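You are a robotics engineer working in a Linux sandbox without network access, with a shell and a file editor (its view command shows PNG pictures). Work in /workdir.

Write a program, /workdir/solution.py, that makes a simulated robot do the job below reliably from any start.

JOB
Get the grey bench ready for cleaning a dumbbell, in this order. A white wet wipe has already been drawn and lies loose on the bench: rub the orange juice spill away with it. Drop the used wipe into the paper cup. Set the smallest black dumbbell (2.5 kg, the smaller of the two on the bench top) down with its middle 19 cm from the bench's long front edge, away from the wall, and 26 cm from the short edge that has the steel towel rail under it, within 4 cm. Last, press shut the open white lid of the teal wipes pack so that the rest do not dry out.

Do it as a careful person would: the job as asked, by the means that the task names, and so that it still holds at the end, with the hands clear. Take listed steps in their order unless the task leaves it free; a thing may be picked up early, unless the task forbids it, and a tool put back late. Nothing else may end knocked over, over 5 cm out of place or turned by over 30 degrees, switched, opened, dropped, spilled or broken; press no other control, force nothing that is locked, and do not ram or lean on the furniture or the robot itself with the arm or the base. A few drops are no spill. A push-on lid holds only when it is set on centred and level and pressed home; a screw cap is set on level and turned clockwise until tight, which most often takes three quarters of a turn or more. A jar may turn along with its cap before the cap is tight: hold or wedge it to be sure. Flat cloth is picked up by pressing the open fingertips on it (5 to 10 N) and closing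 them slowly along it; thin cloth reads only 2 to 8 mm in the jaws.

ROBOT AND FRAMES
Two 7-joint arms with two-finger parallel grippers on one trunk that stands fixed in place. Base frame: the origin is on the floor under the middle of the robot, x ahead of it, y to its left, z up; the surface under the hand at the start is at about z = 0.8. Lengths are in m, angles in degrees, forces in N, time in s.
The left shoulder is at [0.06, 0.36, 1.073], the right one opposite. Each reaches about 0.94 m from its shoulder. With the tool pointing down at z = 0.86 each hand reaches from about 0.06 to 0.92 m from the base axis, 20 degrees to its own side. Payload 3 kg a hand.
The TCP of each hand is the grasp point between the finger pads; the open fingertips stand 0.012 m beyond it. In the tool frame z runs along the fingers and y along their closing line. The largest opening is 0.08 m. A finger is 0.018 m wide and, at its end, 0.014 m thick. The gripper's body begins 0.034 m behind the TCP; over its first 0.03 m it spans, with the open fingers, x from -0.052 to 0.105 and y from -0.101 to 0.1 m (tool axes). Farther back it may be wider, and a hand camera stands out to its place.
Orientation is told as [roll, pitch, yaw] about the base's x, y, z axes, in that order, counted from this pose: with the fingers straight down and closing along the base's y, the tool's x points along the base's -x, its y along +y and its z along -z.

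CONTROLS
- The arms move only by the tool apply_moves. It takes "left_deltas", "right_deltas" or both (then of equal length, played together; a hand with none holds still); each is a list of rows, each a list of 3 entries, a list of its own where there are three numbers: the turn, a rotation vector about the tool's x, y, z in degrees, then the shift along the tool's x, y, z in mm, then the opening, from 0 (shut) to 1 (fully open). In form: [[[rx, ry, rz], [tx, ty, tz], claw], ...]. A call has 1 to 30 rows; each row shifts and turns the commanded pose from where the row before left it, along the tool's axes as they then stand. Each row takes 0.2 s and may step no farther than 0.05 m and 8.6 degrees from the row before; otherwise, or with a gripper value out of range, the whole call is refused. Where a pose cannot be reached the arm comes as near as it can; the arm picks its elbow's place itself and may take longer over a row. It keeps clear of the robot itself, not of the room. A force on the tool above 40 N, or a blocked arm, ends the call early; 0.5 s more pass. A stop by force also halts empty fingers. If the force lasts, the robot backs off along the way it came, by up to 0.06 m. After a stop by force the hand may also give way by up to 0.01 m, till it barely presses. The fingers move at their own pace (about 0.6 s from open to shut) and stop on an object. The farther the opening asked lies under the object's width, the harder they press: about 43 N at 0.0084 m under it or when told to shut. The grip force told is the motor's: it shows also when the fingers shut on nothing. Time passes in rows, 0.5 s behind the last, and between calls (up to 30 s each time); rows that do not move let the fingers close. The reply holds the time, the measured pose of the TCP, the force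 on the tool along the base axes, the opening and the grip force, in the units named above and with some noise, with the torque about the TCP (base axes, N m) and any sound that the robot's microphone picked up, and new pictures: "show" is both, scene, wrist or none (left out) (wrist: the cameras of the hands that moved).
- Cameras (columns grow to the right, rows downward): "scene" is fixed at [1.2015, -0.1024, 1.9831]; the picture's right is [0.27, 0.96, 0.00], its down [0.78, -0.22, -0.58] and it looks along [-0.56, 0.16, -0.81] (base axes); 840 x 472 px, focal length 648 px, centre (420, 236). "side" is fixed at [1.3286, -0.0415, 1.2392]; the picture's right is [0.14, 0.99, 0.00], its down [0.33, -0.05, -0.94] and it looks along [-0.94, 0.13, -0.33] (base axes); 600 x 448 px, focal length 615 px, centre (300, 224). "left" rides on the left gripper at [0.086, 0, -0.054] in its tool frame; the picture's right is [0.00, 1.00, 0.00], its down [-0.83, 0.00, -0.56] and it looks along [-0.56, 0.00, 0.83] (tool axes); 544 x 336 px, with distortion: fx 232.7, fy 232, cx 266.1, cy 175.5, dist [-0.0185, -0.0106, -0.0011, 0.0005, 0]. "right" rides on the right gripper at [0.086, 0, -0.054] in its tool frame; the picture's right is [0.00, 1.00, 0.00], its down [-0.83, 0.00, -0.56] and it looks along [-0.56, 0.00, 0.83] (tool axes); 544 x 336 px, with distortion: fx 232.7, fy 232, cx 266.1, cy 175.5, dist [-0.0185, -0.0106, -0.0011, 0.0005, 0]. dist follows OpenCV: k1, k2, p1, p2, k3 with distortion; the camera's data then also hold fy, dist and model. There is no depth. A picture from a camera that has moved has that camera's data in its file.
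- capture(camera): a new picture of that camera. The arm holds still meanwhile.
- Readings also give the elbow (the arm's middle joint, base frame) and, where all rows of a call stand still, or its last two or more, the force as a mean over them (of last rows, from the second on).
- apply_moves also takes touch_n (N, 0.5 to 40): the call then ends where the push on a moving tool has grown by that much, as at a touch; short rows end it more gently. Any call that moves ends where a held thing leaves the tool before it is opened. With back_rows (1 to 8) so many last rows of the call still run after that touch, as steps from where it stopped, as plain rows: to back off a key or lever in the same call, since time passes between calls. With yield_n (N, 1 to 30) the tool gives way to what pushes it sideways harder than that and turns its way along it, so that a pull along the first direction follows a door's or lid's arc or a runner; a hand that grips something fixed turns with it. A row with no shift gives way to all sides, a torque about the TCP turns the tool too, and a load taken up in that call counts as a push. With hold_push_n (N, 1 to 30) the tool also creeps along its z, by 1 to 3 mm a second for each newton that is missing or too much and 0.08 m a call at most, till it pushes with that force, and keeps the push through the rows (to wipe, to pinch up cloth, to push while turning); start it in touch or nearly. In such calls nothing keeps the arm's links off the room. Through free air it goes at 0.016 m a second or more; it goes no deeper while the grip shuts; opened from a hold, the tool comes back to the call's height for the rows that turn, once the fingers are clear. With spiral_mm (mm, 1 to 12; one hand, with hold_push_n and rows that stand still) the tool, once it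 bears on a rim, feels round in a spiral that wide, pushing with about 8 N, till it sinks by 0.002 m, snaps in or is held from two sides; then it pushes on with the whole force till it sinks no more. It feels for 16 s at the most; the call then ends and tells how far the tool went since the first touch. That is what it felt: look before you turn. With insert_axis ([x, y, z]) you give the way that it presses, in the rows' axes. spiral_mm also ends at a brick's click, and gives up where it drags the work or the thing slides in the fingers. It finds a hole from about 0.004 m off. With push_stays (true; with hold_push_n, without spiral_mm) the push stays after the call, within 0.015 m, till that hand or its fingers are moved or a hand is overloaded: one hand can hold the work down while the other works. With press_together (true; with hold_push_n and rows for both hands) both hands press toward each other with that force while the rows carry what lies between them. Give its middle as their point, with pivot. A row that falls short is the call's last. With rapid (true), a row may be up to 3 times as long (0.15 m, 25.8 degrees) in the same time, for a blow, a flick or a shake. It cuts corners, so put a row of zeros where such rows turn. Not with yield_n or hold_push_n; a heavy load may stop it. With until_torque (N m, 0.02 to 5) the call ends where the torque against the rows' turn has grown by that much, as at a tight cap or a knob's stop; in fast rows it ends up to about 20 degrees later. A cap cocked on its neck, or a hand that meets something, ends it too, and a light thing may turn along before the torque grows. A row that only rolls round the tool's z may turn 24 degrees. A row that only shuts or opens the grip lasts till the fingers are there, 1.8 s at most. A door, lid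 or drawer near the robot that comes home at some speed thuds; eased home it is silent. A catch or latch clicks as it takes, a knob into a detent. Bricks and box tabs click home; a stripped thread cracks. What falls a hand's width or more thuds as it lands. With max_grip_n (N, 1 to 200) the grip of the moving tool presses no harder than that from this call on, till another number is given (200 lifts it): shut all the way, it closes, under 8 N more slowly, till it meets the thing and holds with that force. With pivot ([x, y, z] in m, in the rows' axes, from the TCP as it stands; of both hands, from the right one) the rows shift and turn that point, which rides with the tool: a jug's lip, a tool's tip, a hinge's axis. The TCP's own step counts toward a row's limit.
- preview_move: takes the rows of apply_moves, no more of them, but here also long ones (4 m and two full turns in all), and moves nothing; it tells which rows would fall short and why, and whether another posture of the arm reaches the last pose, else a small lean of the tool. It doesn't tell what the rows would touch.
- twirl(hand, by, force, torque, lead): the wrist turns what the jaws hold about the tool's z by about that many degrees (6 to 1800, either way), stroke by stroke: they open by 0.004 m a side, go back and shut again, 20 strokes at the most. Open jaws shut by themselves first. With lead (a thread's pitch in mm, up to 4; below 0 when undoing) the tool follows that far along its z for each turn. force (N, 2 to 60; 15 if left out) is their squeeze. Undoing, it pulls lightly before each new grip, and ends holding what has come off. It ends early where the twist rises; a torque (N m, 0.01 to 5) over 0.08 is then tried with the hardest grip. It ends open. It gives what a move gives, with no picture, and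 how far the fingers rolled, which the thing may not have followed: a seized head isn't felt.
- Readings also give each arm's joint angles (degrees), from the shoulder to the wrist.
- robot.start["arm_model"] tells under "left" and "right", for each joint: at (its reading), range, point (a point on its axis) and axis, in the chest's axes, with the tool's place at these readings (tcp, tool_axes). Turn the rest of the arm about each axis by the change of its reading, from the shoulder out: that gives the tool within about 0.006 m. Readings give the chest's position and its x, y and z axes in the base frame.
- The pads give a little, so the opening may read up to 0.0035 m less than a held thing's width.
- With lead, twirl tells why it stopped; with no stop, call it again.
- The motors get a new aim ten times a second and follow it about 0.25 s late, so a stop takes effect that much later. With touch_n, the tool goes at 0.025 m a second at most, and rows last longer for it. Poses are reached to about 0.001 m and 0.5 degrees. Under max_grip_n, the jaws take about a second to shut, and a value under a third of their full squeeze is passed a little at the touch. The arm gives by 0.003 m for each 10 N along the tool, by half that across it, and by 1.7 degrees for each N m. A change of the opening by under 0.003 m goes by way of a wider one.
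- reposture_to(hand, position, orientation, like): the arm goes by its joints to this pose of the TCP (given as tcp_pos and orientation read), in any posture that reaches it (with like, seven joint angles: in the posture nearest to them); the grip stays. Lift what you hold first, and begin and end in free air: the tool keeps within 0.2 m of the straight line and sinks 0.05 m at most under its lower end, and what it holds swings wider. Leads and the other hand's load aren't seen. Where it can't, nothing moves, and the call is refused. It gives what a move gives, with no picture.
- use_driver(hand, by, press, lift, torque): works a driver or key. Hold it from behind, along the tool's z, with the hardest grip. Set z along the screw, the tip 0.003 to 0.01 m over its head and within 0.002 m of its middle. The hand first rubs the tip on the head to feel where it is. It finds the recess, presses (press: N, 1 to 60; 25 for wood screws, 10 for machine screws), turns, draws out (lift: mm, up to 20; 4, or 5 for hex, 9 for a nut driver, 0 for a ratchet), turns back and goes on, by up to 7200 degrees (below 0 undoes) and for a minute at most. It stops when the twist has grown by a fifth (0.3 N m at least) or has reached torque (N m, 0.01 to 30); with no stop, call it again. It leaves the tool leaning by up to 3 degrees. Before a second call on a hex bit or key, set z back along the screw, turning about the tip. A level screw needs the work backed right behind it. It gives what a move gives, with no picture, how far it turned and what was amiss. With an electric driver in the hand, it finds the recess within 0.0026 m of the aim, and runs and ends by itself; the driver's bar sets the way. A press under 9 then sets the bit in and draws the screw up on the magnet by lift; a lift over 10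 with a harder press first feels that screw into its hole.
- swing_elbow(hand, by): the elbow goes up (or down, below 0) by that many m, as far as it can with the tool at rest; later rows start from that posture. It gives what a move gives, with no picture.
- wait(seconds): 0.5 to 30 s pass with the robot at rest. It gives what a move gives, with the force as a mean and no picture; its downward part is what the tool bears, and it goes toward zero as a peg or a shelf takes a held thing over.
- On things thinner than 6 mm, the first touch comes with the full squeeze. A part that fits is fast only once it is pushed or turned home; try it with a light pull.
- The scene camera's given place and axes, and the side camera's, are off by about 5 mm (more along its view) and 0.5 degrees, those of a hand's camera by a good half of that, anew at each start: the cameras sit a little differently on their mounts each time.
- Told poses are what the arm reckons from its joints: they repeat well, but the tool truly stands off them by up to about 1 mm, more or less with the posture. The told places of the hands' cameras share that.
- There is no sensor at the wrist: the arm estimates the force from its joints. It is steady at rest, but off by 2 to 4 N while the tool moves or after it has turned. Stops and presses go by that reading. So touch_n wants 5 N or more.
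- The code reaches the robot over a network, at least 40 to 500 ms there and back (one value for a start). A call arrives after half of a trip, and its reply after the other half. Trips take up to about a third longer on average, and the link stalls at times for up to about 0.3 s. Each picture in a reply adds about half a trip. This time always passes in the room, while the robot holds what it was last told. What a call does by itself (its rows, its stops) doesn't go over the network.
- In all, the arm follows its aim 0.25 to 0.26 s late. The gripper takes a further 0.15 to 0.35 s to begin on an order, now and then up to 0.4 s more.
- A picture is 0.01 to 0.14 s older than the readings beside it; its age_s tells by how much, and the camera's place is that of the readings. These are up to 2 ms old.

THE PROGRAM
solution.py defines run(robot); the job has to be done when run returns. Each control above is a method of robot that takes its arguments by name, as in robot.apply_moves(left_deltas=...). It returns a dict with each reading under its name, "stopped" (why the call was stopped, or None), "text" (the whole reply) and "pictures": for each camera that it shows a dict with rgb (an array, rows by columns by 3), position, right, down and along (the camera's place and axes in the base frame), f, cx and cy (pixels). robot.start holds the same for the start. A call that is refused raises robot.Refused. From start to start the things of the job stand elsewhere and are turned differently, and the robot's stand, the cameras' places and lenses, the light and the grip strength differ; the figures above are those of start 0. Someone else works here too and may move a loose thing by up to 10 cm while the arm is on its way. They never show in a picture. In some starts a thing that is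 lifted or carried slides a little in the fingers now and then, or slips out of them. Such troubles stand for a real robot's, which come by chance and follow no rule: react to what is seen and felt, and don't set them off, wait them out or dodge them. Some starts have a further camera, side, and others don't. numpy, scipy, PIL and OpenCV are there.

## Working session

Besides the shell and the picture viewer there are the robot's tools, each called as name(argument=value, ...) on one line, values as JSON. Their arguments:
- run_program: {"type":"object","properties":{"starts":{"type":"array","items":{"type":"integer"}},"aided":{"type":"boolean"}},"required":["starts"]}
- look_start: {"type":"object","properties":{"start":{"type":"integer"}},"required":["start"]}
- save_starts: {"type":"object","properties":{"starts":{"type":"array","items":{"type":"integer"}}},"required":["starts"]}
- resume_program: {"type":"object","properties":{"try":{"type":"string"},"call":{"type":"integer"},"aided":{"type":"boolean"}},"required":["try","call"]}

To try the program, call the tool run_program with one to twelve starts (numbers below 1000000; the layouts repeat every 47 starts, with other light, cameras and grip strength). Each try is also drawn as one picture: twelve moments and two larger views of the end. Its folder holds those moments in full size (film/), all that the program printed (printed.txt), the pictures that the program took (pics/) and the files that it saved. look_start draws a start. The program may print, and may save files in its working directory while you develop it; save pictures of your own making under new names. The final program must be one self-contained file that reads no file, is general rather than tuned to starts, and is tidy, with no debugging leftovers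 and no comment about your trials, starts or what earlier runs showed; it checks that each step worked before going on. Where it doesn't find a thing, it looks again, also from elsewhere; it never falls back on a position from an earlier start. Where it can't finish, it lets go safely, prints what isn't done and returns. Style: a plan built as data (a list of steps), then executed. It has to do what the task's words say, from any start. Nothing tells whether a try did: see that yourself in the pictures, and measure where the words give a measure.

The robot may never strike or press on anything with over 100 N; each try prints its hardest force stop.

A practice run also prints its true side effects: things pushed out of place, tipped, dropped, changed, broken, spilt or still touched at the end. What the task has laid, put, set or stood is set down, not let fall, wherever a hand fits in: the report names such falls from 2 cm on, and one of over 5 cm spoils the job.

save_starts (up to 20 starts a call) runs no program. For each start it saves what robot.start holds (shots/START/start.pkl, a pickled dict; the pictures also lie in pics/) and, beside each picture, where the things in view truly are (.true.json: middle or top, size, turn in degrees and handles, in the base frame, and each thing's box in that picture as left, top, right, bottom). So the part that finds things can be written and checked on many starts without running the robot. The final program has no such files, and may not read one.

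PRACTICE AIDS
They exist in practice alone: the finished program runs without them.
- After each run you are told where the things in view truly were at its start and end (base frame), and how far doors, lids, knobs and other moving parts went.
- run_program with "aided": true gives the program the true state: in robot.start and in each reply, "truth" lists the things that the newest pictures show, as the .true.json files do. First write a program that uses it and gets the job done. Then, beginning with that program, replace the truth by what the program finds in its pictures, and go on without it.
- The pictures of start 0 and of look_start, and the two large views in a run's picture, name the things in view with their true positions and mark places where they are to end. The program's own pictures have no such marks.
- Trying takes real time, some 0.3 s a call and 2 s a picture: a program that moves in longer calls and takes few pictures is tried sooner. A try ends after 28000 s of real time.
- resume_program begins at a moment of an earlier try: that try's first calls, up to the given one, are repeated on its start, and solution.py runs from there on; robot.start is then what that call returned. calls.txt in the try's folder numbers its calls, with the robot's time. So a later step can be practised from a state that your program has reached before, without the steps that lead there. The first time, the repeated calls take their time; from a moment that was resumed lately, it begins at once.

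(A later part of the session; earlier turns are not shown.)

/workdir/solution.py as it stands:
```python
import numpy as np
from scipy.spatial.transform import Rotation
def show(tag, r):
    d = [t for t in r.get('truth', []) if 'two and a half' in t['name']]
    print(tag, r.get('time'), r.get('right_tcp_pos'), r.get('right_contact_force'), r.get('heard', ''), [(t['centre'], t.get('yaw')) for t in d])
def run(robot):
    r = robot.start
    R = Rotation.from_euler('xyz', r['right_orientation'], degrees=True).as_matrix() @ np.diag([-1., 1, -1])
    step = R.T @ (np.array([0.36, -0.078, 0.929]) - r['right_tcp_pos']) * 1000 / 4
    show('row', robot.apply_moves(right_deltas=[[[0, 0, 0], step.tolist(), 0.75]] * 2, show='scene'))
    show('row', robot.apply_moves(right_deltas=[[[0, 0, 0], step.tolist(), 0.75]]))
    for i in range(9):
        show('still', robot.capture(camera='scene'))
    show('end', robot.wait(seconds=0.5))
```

resume_program(try="runs/015_start25", call=54, aided=true)

```text
start 25: the program ran to its end; ended at 95 s after 12 calls; force stops 0; side effects: light dumbbell on the floor; picture: runs/017_start25/film.png
truly, at the start (base frame, m): drawn wet wipe middle [0.655, -0.006, 0.812], its own corners [[0.622, -0.017, 0.811], [0.665, -0.044, 0.804], [0.687, 0.042, 0.8], [0.603, 0.021, 0.8]], 25% lying open; paper cup middle [0.76, 0.057, 0.856], turned 125.0 degrees; short two and a half kilo dumbbell middle [0.36, -0.075, 0.854], turned -11.0 degrees; cleaning bench top top [0.97, 0.14, 0.8], turned -90.0 degrees; rack wipes pack lid middle [0.39, 0.27, 0.88], turned to 120.1 degrees (shut 0.0, open 150.0); measuring jug middle [0.39, 0.445, 0.872], turned 0.0 degrees; wet wipe middle [0.391, 0.21, 0.834], its own corners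 [[0.311, 0.228, 0.833], [0.311, 0.192, 0.834], [0.471, 0.192, 0.834], [0.471, 0.228, 0.833]], 40% lying open; sports drink bottle middle [0.67, 0.45, 0.917], turned 0.0 degrees; spray bottle trigger middle [0.83, 0.383, 1.025], turned to -0.0 degrees (shut 0.0, open 20.0); wipes pack middle [0.39, 0.21, 0.823], turned -90.0 degrees
truly, at the end (base frame, m): paper cup middle [0.76, 0.057, 0.856], turned 125.0 degrees; short two and a half kilo dumbbell middle [0.299, -0.531, 0.054], turned 45.0 degrees; cleaning bench top top [0.97, 0.14, 0.8], turned -90.0 degrees; rack wipes pack lid middle [0.39, 0.27, 0.88], turned to 120.1 degrees (shut 0.0, open 150.0); wet wipe middle [0.391, 0.21, 0.834], its own corners [[0.311, 0.228, 0.833], [0.311, 0.192, 0.834], [0.471, 0.192, 0.834], [0.471, 0.228, 0.833]], 40% lying open; wipes pack middle [0.39, 0.21, 0.823], turned -90.0 degrees; spray bottle trigger middle [0.83, 0.383, 1.025], turned to -0.0 degrees (shut 0.0, open 20.0); sports drink bottle middle [0.67, 0.45, 0.917], turned 0.0 degrees; left bench drawer middle [0.547, -0.07, 0.66], slid to 0.0 (shut 0.0, open 0.36); surface spray bottle middle [0.83, 0.42, 0.935], turned 90.0 degrees; measuring jug middle [0.39, 0.445, 0.872], turned 0.0 degrees; sponge middle [0.8, 0.28, 0.816]
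truly, parts that move: rack wipes pack lid turns from 0 (shut) to 150 (open) degrees: 120.1 at the start, 120.1 to 120.1 on the way, 120.1 at the end; spray bottle trigger turns from 0 (shut) to 20 (open) degrees: -0 at the start, -0 to -0 on the way, -0 at the end; left bench drawer slides from 0 (shut) to 360 (open) mm: 0 at the start, 0 to 0 on the way, 0 at the end
row 87.9 [0.3606, -0.0607, 0.9878] [-0.3, -1.4, 3.6]  [([0.36, -0.075, 0.854], -11.0)]
row 89.8 [0.3599, -0.0688, 0.9584] [1.0, -3.2, 3.2]  [([0.305, -0.278, 0.758], 117.0)]
still None None None  [([0.172, -0.295, 0.66], -21.0)]
still None None None  [([0.204, -0.4, 0.191], -9.0)]
still None None None  [([0.319, -0.532, 0.072], 56.0)]
still None None None  [([0.299, -0.531, 0.054], 45.0)]
still None None None  [([0.299, -0.531, 0.054], 45.0)]
still None None None  [([0.299, -0.531, 0.054], 45.0)]
still None None None  [([0.299, -0.531, 0.054], 45.0)]
still None None None  [([0.299, -0.531, 0.054], 45.0)]
still None None None  [([0.299, -0.531, 0.054], 45.0)]
end 94.7 [0.3599, -0.0689, 0.9583] [1.4, -1.8, 2.7]  [([0.299, -0.531, 0.054], 45.0)]
```

```bash
cd /workdir && cp dev/final_v1.py solution.py && wc -l solution.py && python3 -m py_compile solution.py && ls runs | tail -30 && cat dev/mont.py
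```

```text
1289 solution.py
012_start61
012_start65
013_start10
013_start11
013_start12
013_start14
013_start15
013_start16
013_start4
013_start5
014_start101
014_start102
014_start103
014_start106
014_start112
014_start113
014_start47
014_start58
015_start20
015_start21
015_start22
015_start23
015_start24
015_start25
015_start26
015_start27
015_start28
015_start29
016_start25
017_start25
import sys,cv2,numpy as np
def mont(files,out,cols,scale=1.0,labels=None):
    ims=[cv2.imread(f) if isinstance(f,str) else f for f in files]
    h=max(i.shape[0] for i in ims); w=max(i.shape[1] for i in ims)
    rows=(len(ims)+cols-1)//cols
    M=np.zeros((rows*h,cols*w,3),np.uint8)
    for k,i in enumerate(ims):
        i=i.copy()
        lab=labels[k] if labels else (files[k][-34:] if isinstance(files[k],str) else str(k))
        cv2.putText(i,lab,(4,14),0,0.45,(0,255,255),1)
        M[k//cols*h:k//cols*h+i.shape[0],k%cols*w:k%cols*w+i.shape[1]]=i
    if scale!=1: M=cv2.resize(M,None,fx=scale,fy=scale,interpolation=cv2.INTER_AREA if scale<1 else cv2.INTER_CUBIC)
    cv2.imwrite(out,M)
if __name__=='__main__':
    mont(sys.argv[4:],sys.argv[1],int(sys.argv[2]),float(sys.argv[3]))
```

```bash
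cd /workdir && sed -n 1,420p solution.py
```

```text
"""Gets the bench ready: rubs the juice away, bins the wipe, places the small dumbbell, shuts the wipes pack.

Lengths are in m, angles in degrees, forces in N, all in the robot's base frame. A tool pose is six numbers:
x, y, z, the turn about the vertical, and the degrees by which the top of the hand leans toward x and toward y.
"""
import copy
import functools
import heapq
import itertools
from dataclasses import dataclass

import cv2
import numpy as np
from scipy import ndimage, optimize
from scipy.spatial.transform import Rotation

# The robot.
DOWN = np.diag([-1.0, 1.0, -1.0])
UP = np.array([0.0, 0.0, 1.0])
SHOULDERS = {"left": np.array([0.06, 0.36, 1.073]), "right": np.array([0.06, -0.36, 1.073])}
UPPER_ARM, FOREARM = 0.327, 0.393
WRIST_BACK, WRIST_INWARD = 0.207, 0.088  # from the TCP
CAMERA = np.array([0.086, 0.0, -0.054])
CAMERA_TILT = 34  # from the fingers' direction
FINGERTIP = 0.012
FULL_OPENING = 0.08
NEARLY_SHUT = 0.1

BENCH_Z = 0.8


def pose(position, yaw=0.0, lean=(0.0, 0.0)):
    return np.array([*position, yaw, *lean], float)


def heading(degrees):
    """The level unit vector(s) at this turn from the base's x."""
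    angle = np.radians(degrees)
    return np.stack([np.cos(angle), np.sin(angle), np.zeros_like(angle)], -1)


def unit(vectors):
    return vectors / np.linalg.norm(vectors, axis=-1, keepdims=True)


def corners(*values):
    """Every combination of these values, one to a row."""
    return np.array(list(itertools.product(*values)), float)


def tool_axes(poses):
    """The tool's axes as columns, for one pose or for an array of poses."""
    poses = np.asarray(poses, float)
    flat = poses.reshape(-1, 6)
    zero = np.zeros(len(flat))
    lean = Rotation.from_rotvec(np.c_[-flat[:, 5], flat[:, 4], zero], degrees=True)
    turn = Rotation.from_rotvec(np.c_[zero, zero, flat[:, 3]], degrees=True)
    return ((lean * turn).as_matrix() @ DOWN).reshape(poses.shape[:-1] + (3, 3))


def read_pose(reply, side, near_yaw):
    """The measured pose of a hand, its turn counted on from near_yaw."""
    turned = Rotation.from_euler("xyz", reply[side + "_orientation"], degrees=True)
    top = turned.apply(UP)
    lean = top[:2] / max(np.hypot(*top[:2]), 1e-9) * np.degrees(np.arccos(np.clip(top[2], -1, 1)))
    ahead = (Rotation.from_rotvec([lean[1], -lean[0], 0], degrees=True) * turned).apply([1, 0, 0])
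    yaw = np.degrees(np.arctan2(ahead[1], ahead[0]))
    return pose(reply[side + "_tcp_pos"], near_yaw + (yaw - near_yaw + 180) % 360 - 180, lean)


def pitched(position, yaw, pitch):
    """A pose that leans so that the hand's camera rises by this pitch."""
    return pose(position, yaw, pitch * heading(yaw)[:2])


def eye_at(place, yaw, pitch):
    """The pose that puts the hand's camera at this place; pitched by CAMERA_TILT, it looks straight down."""
    result = pitched(place, yaw, pitch)
    result[:3] -= tool_axes(result) @ CAMERA
    return result


def raised(start, by):
    return start + [0, 0, by, 0, 0, 0]


def backed(start, by):
    """The pose drawn back along the fingers."""
    return start - [*by * tool_axes(start)[:, 2], 0, 0, 0]


def apart(one, other):
    """The level distance between two places."""
    return np.hypot(*(one[:2] - other[:2]))


def between(start, end, step, turn=8.0):
    """Evenly spaced poses after start, up to and with end."""
    change = end - start
    count = max(np.linalg.norm(change[:3]) / step, np.linalg.norm(change[3:]) * 1.03 / turn, 1)
    return list(np.linspace(start, end, int(np.ceil(count - 1e-6)) + 1)[1:])


def through(stops, step):
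    """Evenly spaced poses from the first of these stops on through all the others."""
    return [one for start, end in zip(stops, stops[1:]) for one in between(start, end, step)]


def rows_through(start, poses, claw):
    """The rows of apply_moves that lead from start through these poses."""
    chain = np.array([start, *poses])
    axes = tool_axes(chain)
    return [[Rotation.from_matrix(axes[i].T @ axes[i + 1]).as_rotvec(degrees=True).tolist(),
             (axes[i].T @ (chain[i + 1, :3] - chain[i, :3]) * 1000).tolist(), claw] for i in range(len(poses))]


# The things on the bench. Each tells how far a point is from it, which keeps the hands off it, and gives the
# corners of solids that enclose it, which lets a picture be read without it.

CUP_HEIGHT, CUP_RADIUS = 0.112, 0.0445
JUG_HEIGHT, JUG_RADIUS = 0.145, 0.059
BOTTLE_HEIGHT, BOTTLE_RADIUS = 0.27, 0.05


def cylinder_distance(points, middle, axis, radius, half_length):
    offset = points - middle
    along = offset @ axis
    across = np.sqrt(np.maximum((offset ** 2).sum(-1) - along ** 2, 0)) - radius
    along = np.abs(along) - half_length
    return np.hypot(np.maximum(across, 0), np.maximum(along, 0)) + np.minimum(np.maximum(across, along), 0)


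def box_distance(points, middle, axes, halves):
    beyond = np.abs((points - middle) @ np.transpose(axes)) - halves
    return np.linalg.norm(np.maximum(beyond, 0), axis=-1) + np.minimum(beyond.max(-1), 0)


@dataclass
class Bench:
    corner: np.ndarray  # where the long front edge meets the short edge with the rail
    yaw: float  # of the long edge
    width: float  # from the front edge to the wall

    def place(self, from_rail_edge, from_front_edge):
        return self.corner + from_rail_edge * heading(self.yaw) + from_front_edge * heading(self.yaw + 90)

    def inset(self, points):
        """How far inside the bench's outline the points lie."""
        along, across = ((points - self.corner) @ heading(self.yaw + turn) for turn in (0, 90))
        return np.minimum(along, np.minimum(across, self.width - across))

    def distance(self, points):
        """To the wall."""
        return self.width - (points - self.corner) @ heading(self.yaw + 90)


@dataclass
class Upright:
    """A round thing that stands on the bench."""
    middle: np.ndarray  # of its top
    radius: float

    def distance(self, points):
        half = (self.middle[2] - BENCH_Z) / 2
        return cylinder_distance(points, self.middle - half * UP, UP, self.radius, half)

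    def solids(self):
        rim = self.middle + (self.radius + 0.007) * heading(np.arange(0, 360, 30.0))
        return [np.vstack([rim + 0.005 * UP, rim * [1, 1, 0] + BENCH_Z * UP])]


@dataclass
class Dumbbell:
    middle: np.ndarray
    yaw: float  # of the handle
    RADIUS, INNER, OUTER, HANDLE = 0.054, 0.069, 0.0905, 0.018

    def discs(self):
        return [self.middle + side * (self.INNER + self.OUTER) / 2 * heading(self.yaw) for side in (-1, 1)]

    def distance(self, points):
        axis = heading(self.yaw)
        parts = [cylinder_distance(points, disc, axis, self.RADIUS, (self.OUTER - self.INNER) / 2)
                 for disc in self.discs()]
        return np.minimum.reduce(parts + [cylinder_distance(points, self.middle, axis, self.HANDLE, self.INNER)])

    def solids(self):
        ring = (self.RADIUS + 0.007) * heading(np.arange(0, 360, 30.0))[:, :2] @ [heading(self.yaw + 90), UP]
        return [np.vstack([self.middle + ring + side * (self.OUTER + 0.007) * heading(self.yaw) for side in (-1, 1)])]


@dataclass
class Pack:
    middle: np.ndarray  # of the white frame on its top
    yaw: float  # from the middle toward the hinge
    lid_angle: float
    HEIGHT, HALF_LENGTH, HALF_WIDTH = 0.05, 0.112, 0.057
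    FRAME_HALF_LENGTH, HINGE, LID, LID_WITH_TAB = 0.057, 0.037, 0.070, 0.082

    def point(self, along, back, up=0.0):
        along, back, up = (np.asarray(part, float)[..., None] for part in (along, back, up))
        return self.middle + along * heading(self.yaw - 90) + back * heading(self.yaw) + up * UP

    def on_lid(self, along, out, angle):
        """A point that lies this far out from the hinge on the lid, were the lid open by this angle."""
        return self.point(along, self.HINGE - out * np.cos(np.radians(angle)), out * np.sin(np.radians(angle)))

    def distance(self, points):
        along = heading(self.yaw - 90)
        body = box_distance(points, self.point(0, 0, -self.HEIGHT / 2), [along, heading(self.yaw), UP],
                            [self.HALF_LENGTH, self.HALF_WIDTH, self.HEIGHT / 2])
        out = self.on_lid(0, 1, self.lid_angle) - self.on_lid(0, 0, 0)
        lid = box_distance(points, self.on_lid(0, self.LID_WITH_TAB / 2, self.lid_angle),
                           [along, out, np.cross(along, out)], [self.FRAME_HALF_LENGTH, self.LID_WITH_TAB / 2, 0.006])
        return np.minimum(body, lid)

    def solids(self):
        body = corners([-1, 1], [-1, 1], [-1, 0]) * [self.HALF_LENGTH + 0.01, self.HALF_WIDTH + 0.01, self.HEIGHT]
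        lid = corners([-1, 1], [0, 1], [-10, 10]) * [self.FRAME_HALF_LENGTH + 0.01, self.LID_WITH_TAB + 0.01, 1]
        return [self.point(*body.T), self.on_lid(*(lid + [0, 0, self.lid_angle]).T)]


@dataclass
class Patch:
    """Something flat or soft, given by the points of the bench that it covers."""
    points: np.ndarray

    @property
    def middle(self):
        return self.points.mean(0)

    def span(self, yaw):
        """How far it reaches from its middle, backward and forward along this heading."""
        return np.percentile((self.points - self.middle) @ heading(yaw), [0.5, 99.5])

    def solids(self):
        return [(self.points[:, None] + 0.008 * heading(np.arange(0, 360, 60.0))).reshape(-1, 3)]


# Pictures.

WORK_AREA = ((0.15, 1.0), (-0.4, 0.7))
PATCH_STEP = 0.002


def plane(xs, ys, z, step):
    """A grid of points at this height; its first index runs along x."""
    x, y = np.meshgrid(np.arange(*xs, step), np.arange(*ys, step), indexing="ij")
    return np.stack([x, y, np.full_like(x, z)], -1)


def around(place, reach):
    return (place[0] - reach, place[0] + reach), (place[1] - reach, place[1] + reach)


def round_brush(radius):
    return cv2.getStructuringElement(cv2.MORPH_ELLIPSE, (2 * radius + 1, 2 * radius + 1))


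def ramp(values, low, high):
    return np.clip((values - low) / (high - low), 0, 1)


class View:
    """One picture, with its colours set so that the bench is a grey of 1, and with the robot's own parts left out."""

    def __init__(self, reply, camera, grey=None):
        picture = reply["pictures"][camera]
        self.place = np.array(picture["position"], float)
        self.axes = np.array([picture["right"], picture["down"], picture["along"]], float)
        self.focal = np.array([picture["f"], picture.get("fy", picture["f"])])
        self.centre = np.array([picture["cx"], picture["cy"]])
        self.distortion = picture.get("dist", np.zeros(5))
        rgb = np.asarray(picture["rgb"], np.float32)
        self.usable = np.ones(rgb.shape[:2], np.uint8)
        for side in SHOULDERS:
            self._hide_arm(reply, side, fingers_only=side == camera)
        if grey is None:
            colours = self.at(rgb, plane((0.4, 0.9), (-0.1, 0.45), BENCH_Z, 0.01)).reshape(-1, 3)
            grey = np.nanmedian(colours, 0) if np.isfinite(colours).any() else np.median(rgb, (0, 1))
        self.grey = grey
        rgb = (rgb / grey).astype(np.float32)
        self.light = np.log(rgb.mean(-1) + 0.08) - np.float32(np.log(1.08))
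        rgb = cv2.GaussianBlur(rgb, (0, 0), 0.6)
        self.blue = np.log((rgb[..., 2] + 0.08) / (rgb[..., :2].mean(-1) + 0.08))
        hue, saturation, value = cv2.split(cv2.cvtColor(rgb, cv2.COLOR_RGB2HSV))
        coloured = ramp(saturation, 0.22, 0.45) * ramp(value, 0.2, 0.35)

        def hued(middle, width):
            return coloured * ramp(np.abs((hue - middle + 180) % 360 - 180), width + 8, width)

        self.orange, self.teal = hued(28, 10), hued(183, 14)
        self.gaudy = np.maximum.reduce([hued(358, 8), hued(125, 25), hued(220, 12)]) * ramp(saturation, 0.4, 0.5)
        self.foreign = np.maximum(self.gaudy, hued(125, 72))
        self.dark = ramp(self.light, -0.65, -1.05) * (1 - coloured)

    def _hide_arm(self, reply, side, fingers_only):
        hand = read_pose(reply, side, 0)
        axes, gap = tool_axes(hand), reply[side + "_width"] / 2
        for sign in (-1, 1):
            tip = corners([-0.012, 0.012], sign * np.array([gap - 0.002, gap + 0.017]), [0.015])
            root = corners([-0.014, 0.014], sign * np.array([gap - 0.002, gap + 0.03]), [-0.04])
            self.hide(hand[:3] + np.vstack([tip, root]) @ axes.T)
        if not fingers_only:
            self.hide(hand[:3] + corners([-0.055, 0.12], [-0.11, 0.11], [-0.03, -0.16]) @ axes.T)
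            joints = [hand[:3] - 0.16 * axes[:, 2], hand[:3] - 0.25 * axes[:, 2], reply[side + "_elbow"],
                      SHOULDERS[side], SHOULDERS[side] - 0.3 * UP]
            for start, end in zip(joints, joints[1:]):
                for point in np.linspace(start, end, 6):
                    self.hide(point + corners(*[[-0.075, 0.075]] * 3))

    def hide(self, points):
        """Leaves out what lies behind the solid that these points span."""
        ahead = points[(points - self.place) @ self.axes[2] > 0.01]
        if len(ahead) > 2:
            outline = cv2.convexHull(np.clip(self.pixels(ahead), -5000, 5000).astype(np.int32))
            cv2.fillConvexPoly(self.usable, outline, 0)

    def without(self, things):
        """The same view with these things left out."""
        view = copy.copy(self)
        view.usable = self.usable.copy()
        for thing in things:
            for solid in thing.solids():
                view.hide(solid)
        return view

    def shows(self, thing):
        return np.isfinite(self.at(self.light, np.vstack(thing.solids()))).mean() > 0.8

    def pixels(self, points):
        x, y, depth = np.moveaxis((points - self.place) @ self.axes.T, -1, 0)
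        x, y = x / np.maximum(depth, 1e-6), y / np.maximum(depth, 1e-6)
        k1, k2, p1, p2, k3 = self.distortion
        square = np.minimum(x * x + y * y, 2.5)
        radial = 1 + square * (k1 + square * (k2 + square * k3))
        bent = np.stack([x * radial + p2 * square, y * radial + p1 * square], -1)
        bent += np.stack([x, y], -1) * np.clip(2 * (p1 * y + p2 * x), -0.02, 0.02)[..., None]
        return bent * self.focal + self.centre

    def at_pixels(self, image, pixels):
        """The image's values there, or NaN where the picture shows nothing of use."""
        count = pixels.size // 2
        padded = np.full((-(-count // 1024) * 1024, 2), -9, np.float32)
        padded[:count] = np.clip(pixels.reshape(-1, 2), -9, 5000)
        padded = padded.reshape(-1, 1024, 2)
        values = cv2.remap(image.astype(np.float32, copy=False), padded, None, cv2.INTER_LINEAR,
                           borderMode=cv2.BORDER_REPLICATE)
        values[cv2.remap(self.usable, padded, None, cv2.INTER_NEAREST) == 0] = np.nan
        return values.reshape((-1,) + image.shape[2:])[:count].reshape(pixels.shape[:-1] + image.shape[2:])

    def at(self, image, points):
        return self.at_pixels(image, self.pixels(points))


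def known_mean(values, axis=None, least=1):
    """The mean of the values that are known, or 0 where there are none; fewer than `least` count for less."""
    return np.nansum(values, axis) / np.maximum(np.isfinite(values).sum(axis), least)


def seen(views, feature, points, least=1):
    """How strongly the views show this feature at these points."""
    return known_mean(np.array([view.at(getattr(view, feature), points) for view in views]), 0, least)


def peaks(scores, count, spacing):
    """The indices of the highest local maxima."""
    tops = np.argwhere(scores == ndimage.maximum_filter(scores, spacing))
    return [tuple(index) for index in tops[np.argsort(-scores[tuple(tops.T)])[:count]]]


def climb(score, start, steps):
    """The nearest maximum of score, and its height."""
    start = np.array(start, float)
    found = optimize.minimize(lambda shift: -score(start + shift * steps), np.zeros(len(start)), method="Nelder-Mead",
                              options={"initial_simplex": np.vstack([np.zeros(len(start)), np.eye(len(start))]),
                                       "xatol": 0.03, "fatol": 1e-3, "maxfev": 120})
    return start + found.x * steps, -found.fun


# Finding things. Each finder gives None where the views do not show its thing beyond doubt.

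def find_bench(views):
    """Fits the front edge, the short edge on the robot's side and the dark strip along the wall."""
    step, pivot = 0.002, np.array([0.5, 0.0, BENCH_Z])

    def brightening(yaw, along, across):
        """For each line across this heading, how evenly the picture gets lighter over it, near it and farther off."""
        points = pivot + along[:, None, None] * heading(yaw) + across[None, :, None] * heading(yaw + 90)
        gains = []
        for view in views:
            light = view.at(view.light, points)
            both = []
            for width in (3, 15):
                smooth = cv2.filter2D(light, -1, np.r_[-np.ones(width), 0, np.ones(width)][:, None] / width)
                both.append(np.clip(smooth, -0.4, 0.4))
            gains.append(np.where(both[0] * both[1] > 0, np.sign(both[0]) * np.minimum(*np.abs(both)), 0 * both[0]))
        return known_mean(np.array(gains), (0, 2), least=len(across) // 2)

    def crest(profile, offsets):
        best = int(np.argmax(profile))
        near = slice(max(best - 3, 0), best + 4)
        return np.average(offsets[near], weights=np.maximum(profile[near] - profile[best] / 2, 1e-9)), profile[best]

    def edges(yaw):
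        ys, xs = np.arange(-0.4, 0.1, step), np.arange(-0.35, 0.1, step)
        front, front_score = crest(brightening(yaw + 90, ys, -np.arange(-0.1, 0.35, 0.006)), ys)
        short, short_score = crest(brightening(yaw, xs, front + np.arange(0.01, 0.5, 0.006)), xs)
        return short, front, short_score, front_score

    yaw = max(np.arange(-12.0, 12.1, 1.5), key=lambda turn: sum(edges(turn)[2:]))
    yaw = max(yaw + np.arange(-0.75, 0.8, 0.25), key=lambda turn: sum(edges(turn)[2:]))
    short, front, short_score, front_score = edges(yaw)
    ys = front + np.arange(0.5, 1.0, step)
    back, back_score = crest(-brightening(yaw + 90, ys, -short - np.arange(0.02, 0.5, 0.006)), ys)
    if min(short_score, front_score, back_score) < 0.08:
        return None
    return Bench(pivot + short * heading(yaw) + front * heading(yaw + 90), yaw, back - front)
```

```bash
cd /workdir && for n in 20 21 22 23 24 26 27 28 29; do echo == $n; ls runs/015_start$n/pics | tr '\n' ' '; echo; ls runs/015_start$n; done | head -120
```

```text
== 20
000_left.json 000_left.png 000_right.json 000_right.png 000_scene.json 000_scene.png 000_side.json 000_side.png 003_right.json 003_right.png 006_right.json 006_right.png 009_left.json 009_left.png 012_left.json 012_left.png 017_left.json 017_left.png 020_left.json 020_left.png 030_left.json 030_left.png 045_left.json 045_left.png 053_left.json 053_left.png 057_left.json 057_left.png 059_left.json 059_left.png 067_left.json 067_left.png 073_right.json 073_right.png 077_right.json 077_right.png 098_right.json 098_right.png 103_left.json 103_left.png 107_left.json 107_left.png 117_left.json 117_left.png 121_right.json 121_right.png 
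calls.txt
film
film.png
pics
printed.txt
solution.py
== 21
000_left.json 000_left.png 000_right.json 000_right.png 000_scene.json 000_scene.png 000_side.json 000_side.png 003_right.json 003_right.png 005_right.json 005_right.png 009_left.json 009_left.png 011_left.json 011_left.png 016_left.json 016_left.png 019_left.json 019_left.png 029_left.json 029_left.png 041_left.json 041_left.png 046_left.json 046_left.png 049_left.json 049_left.png 052_left.json 052_left.png 059_left.json 059_left.png 065_right.json 065_right.png 069_right.json 069_right.png 072_right.json 072_right.png 074_right.json 074_right.png 077_right.json 077_right.png 080_left.json 080_left.png 083_left.json 083_left.png 089_right.json 089_right.png 092_right.json 092_right.png 115_right.json 115_right.png 121_left.json 121_left.png 124_left.json 124_left.png 134_left.json 134_left.png 138_right.json 138_right.png 
calls.txt
film
film.png
pics
printed.txt
solution.py
== 22
000_left.json 000_left.png 000_right.json 000_right.png 000_scene.json 000_scene.png 000_side.json 000_side.png 003_right.json 003_right.png 005_right.json 005_right.png 009_left.json 009_left.png 011_left.json 011_left.png 016_left.json 016_left.png 019_left.json 019_left.png 029_left.json 029_left.png 042_left.json 042_left.png 056_left.json 056_left.png 063_left.json 063_left.png 068_left.json 068_left.png 071_left.json 071_left.png 079_left.json 079_left.png 085_right.json 085_right.png 088_right.json 088_right.png 114_right.json 114_right.png 120_left.json 120_left.png 123_left.json 123_left.png 132_left.json 132_left.png 137_right.json 137_right.png 
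calls.txt
film
film.png
pics
printed.txt
solution.py
== 23
000_left.json 000_left.png 000_right.json 000_right.png 000_scene.json 000_scene.png 000_side.json 000_side.png 003_right.json 003_right.png 005_right.json 005_right.png 009_left.json 009_left.png 011_left.json 011_left.png 016_left.json 016_left.png 019_left.json 019_left.png 029_left.json 029_left.png 041_left.json 041_left.png 045_left.json 045_left.png 049_left.json 049_left.png 051_left.json 051_left.png 059_left.json 059_left.png 064_right.json 064_right.png 068_right.json 068_right.png 071_right.json 071_right.png 074_right.json 074_right.png 097_right.json 097_right.png 103_left.json 103_left.png 106_left.json 106_left.png 116_left.json 116_left.png 121_right.json 121_right.png 
calls.txt
film
film.png
pics
printed.txt
solution.py
== 24
000_left.json 000_left.png 000_right.json 000_right.png 000_scene.json 000_scene.png 000_side.json 000_side.png 003_right.json 003_right.png 006_right.json 006_right.png 009_left.json 009_left.png 012_left.json 012_left.png 017_left.json 017_left.png 020_left.json 020_left.png 030_left.json 030_left.png 043_left.json 043_left.png 050_left.json 050_left.png 054_left.json 054_left.png 057_left.json 057_left.png 064_left.json 064_left.png 070_right.json 070_right.png 074_right.json 074_right.png 094_right.json 094_right.png 100_left.json 100_left.png 103_left.json 103_left.png 113_left.json 113_left.png 118_right.json 118_right.png 
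calls.txt
film
film.png
pics
printed.txt
solution.py
== 26
000_left.json 000_left.png 000_right.json 000_right.png 000_scene.json 000_scene.png 000_side.json 000_side.png 003_right.json 003_right.png 005_right.json 005_right.png 009_left.json 009_left.png 011_left.json 011_left.png 016_left.json 016_left.png 019_left.json 019_left.png 029_left.json 029_left.png 041_left.json 041_left.png 045_left.json 045_left.png 050_left.json 050_left.png 053_left.json 053_left.png 062_left.json 062_left.png 068_right.json 068_right.png 071_right.json 071_right.png 095_right.json 095_right.png 101_left.json 101_left.png 104_left.json 104_left.png 114_left.json 114_left.png 119_right.json 119_right.png 
calls.txt
film
film.png
pics
printed.txt
solution.py
== 27
000_left.json 000_left.png 000_right.json 000_right.png 000_scene.json 000_scene.png 000_side.json 000_side.png 003_right.json 003_right.png 005_right.json 005_right.png 009_left.json 009_left.png 011_left.json 011_left.png 016_left.json 016_left.png 020_left.json 020_left.png 029_left.json 029_left.png 043_left.json 043_left.png 050_left.json 050_left.png 053_left.json 053_left.png 056_left.json 056_left.png 063_left.json 063_left.png 069_right.json 069_right.png 072_right.json 072_right.png 086_right.json 086_right.png 088_right.json 088_right.png 092_left.json 092_left.png 094_left.json 094_left.png 100_right.json 100_right.png 103_right.json 103_right.png 123_right.json 123_right.png 129_left.json 129_left.png 132_left.json 132_left.png 142_left.json 142_left.png 146_right.json 146_right.png 
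calls.txt
film
film.png
pics
printed.txt
solution.py
== 28
000_left.json 000_left.png 000_right.json 000_right.png 000_scene.json 000_scene.png 000_side.json 000_side.png 002_right.json 002_right.png 004_right.json 004_right.png 008_left.json 008_left.png 010_left.json 010_left.png 015_left.json 015_left.png 019_left.json 019_left.png 029_left.json 029_left.png 041_left.json 041_left.png 046_left.json 046_left.png 049_left.json 049_left.png 052_left.json 052_left.png 059_left.json 059_left.png 065_right.json 065_right.png 068_right.json 068_right.png 071_right.json 071_right.png 074_right.json 074_right.png 076_right.json 076_right.png 080_left.json 080_left.png 082_left.json 082_left.png 088_right.json 088_right.png 092_right.json 092_right.png 095_right.json 095_right.png 098_right.json 098_right.png 120_right.json 120_right.png 126_left.json 126_left.png 129_left.json 129_left.png 139_left.json 139_left.png 143_right.json 143_right.png 
calls.txt
film
film.png
pics
printed.txt
solution.py
== 29
000_left.json 000_left.png 000_right.json 000_right.png 000_scene.json 000_scene.png 000_side.json 000_side.png 003_right.json 003_right.png 005_right.json 005_right.png 009_left.json 009_left.png 011_left.json 011_left.png 016_left.json 016_left.png 019_left.json 019_left.png 029_left.json 029_left.png 042_left.json 042_left.png 049_left.json 049_left.png 053_left.json 053_left.png 055_left.json 055_left.png 063_left.json 063_left.png 069_right.json 069_right.png 072_right.json 072_right.png 095_right.json 095_right.png 101_left.json 101_left.png 104_left.json 104_left.png 114_left.json 114_left.png 119_right.json 119_right.png 
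calls.txt
film
film.png
pics
printed.txt
solution.py
```

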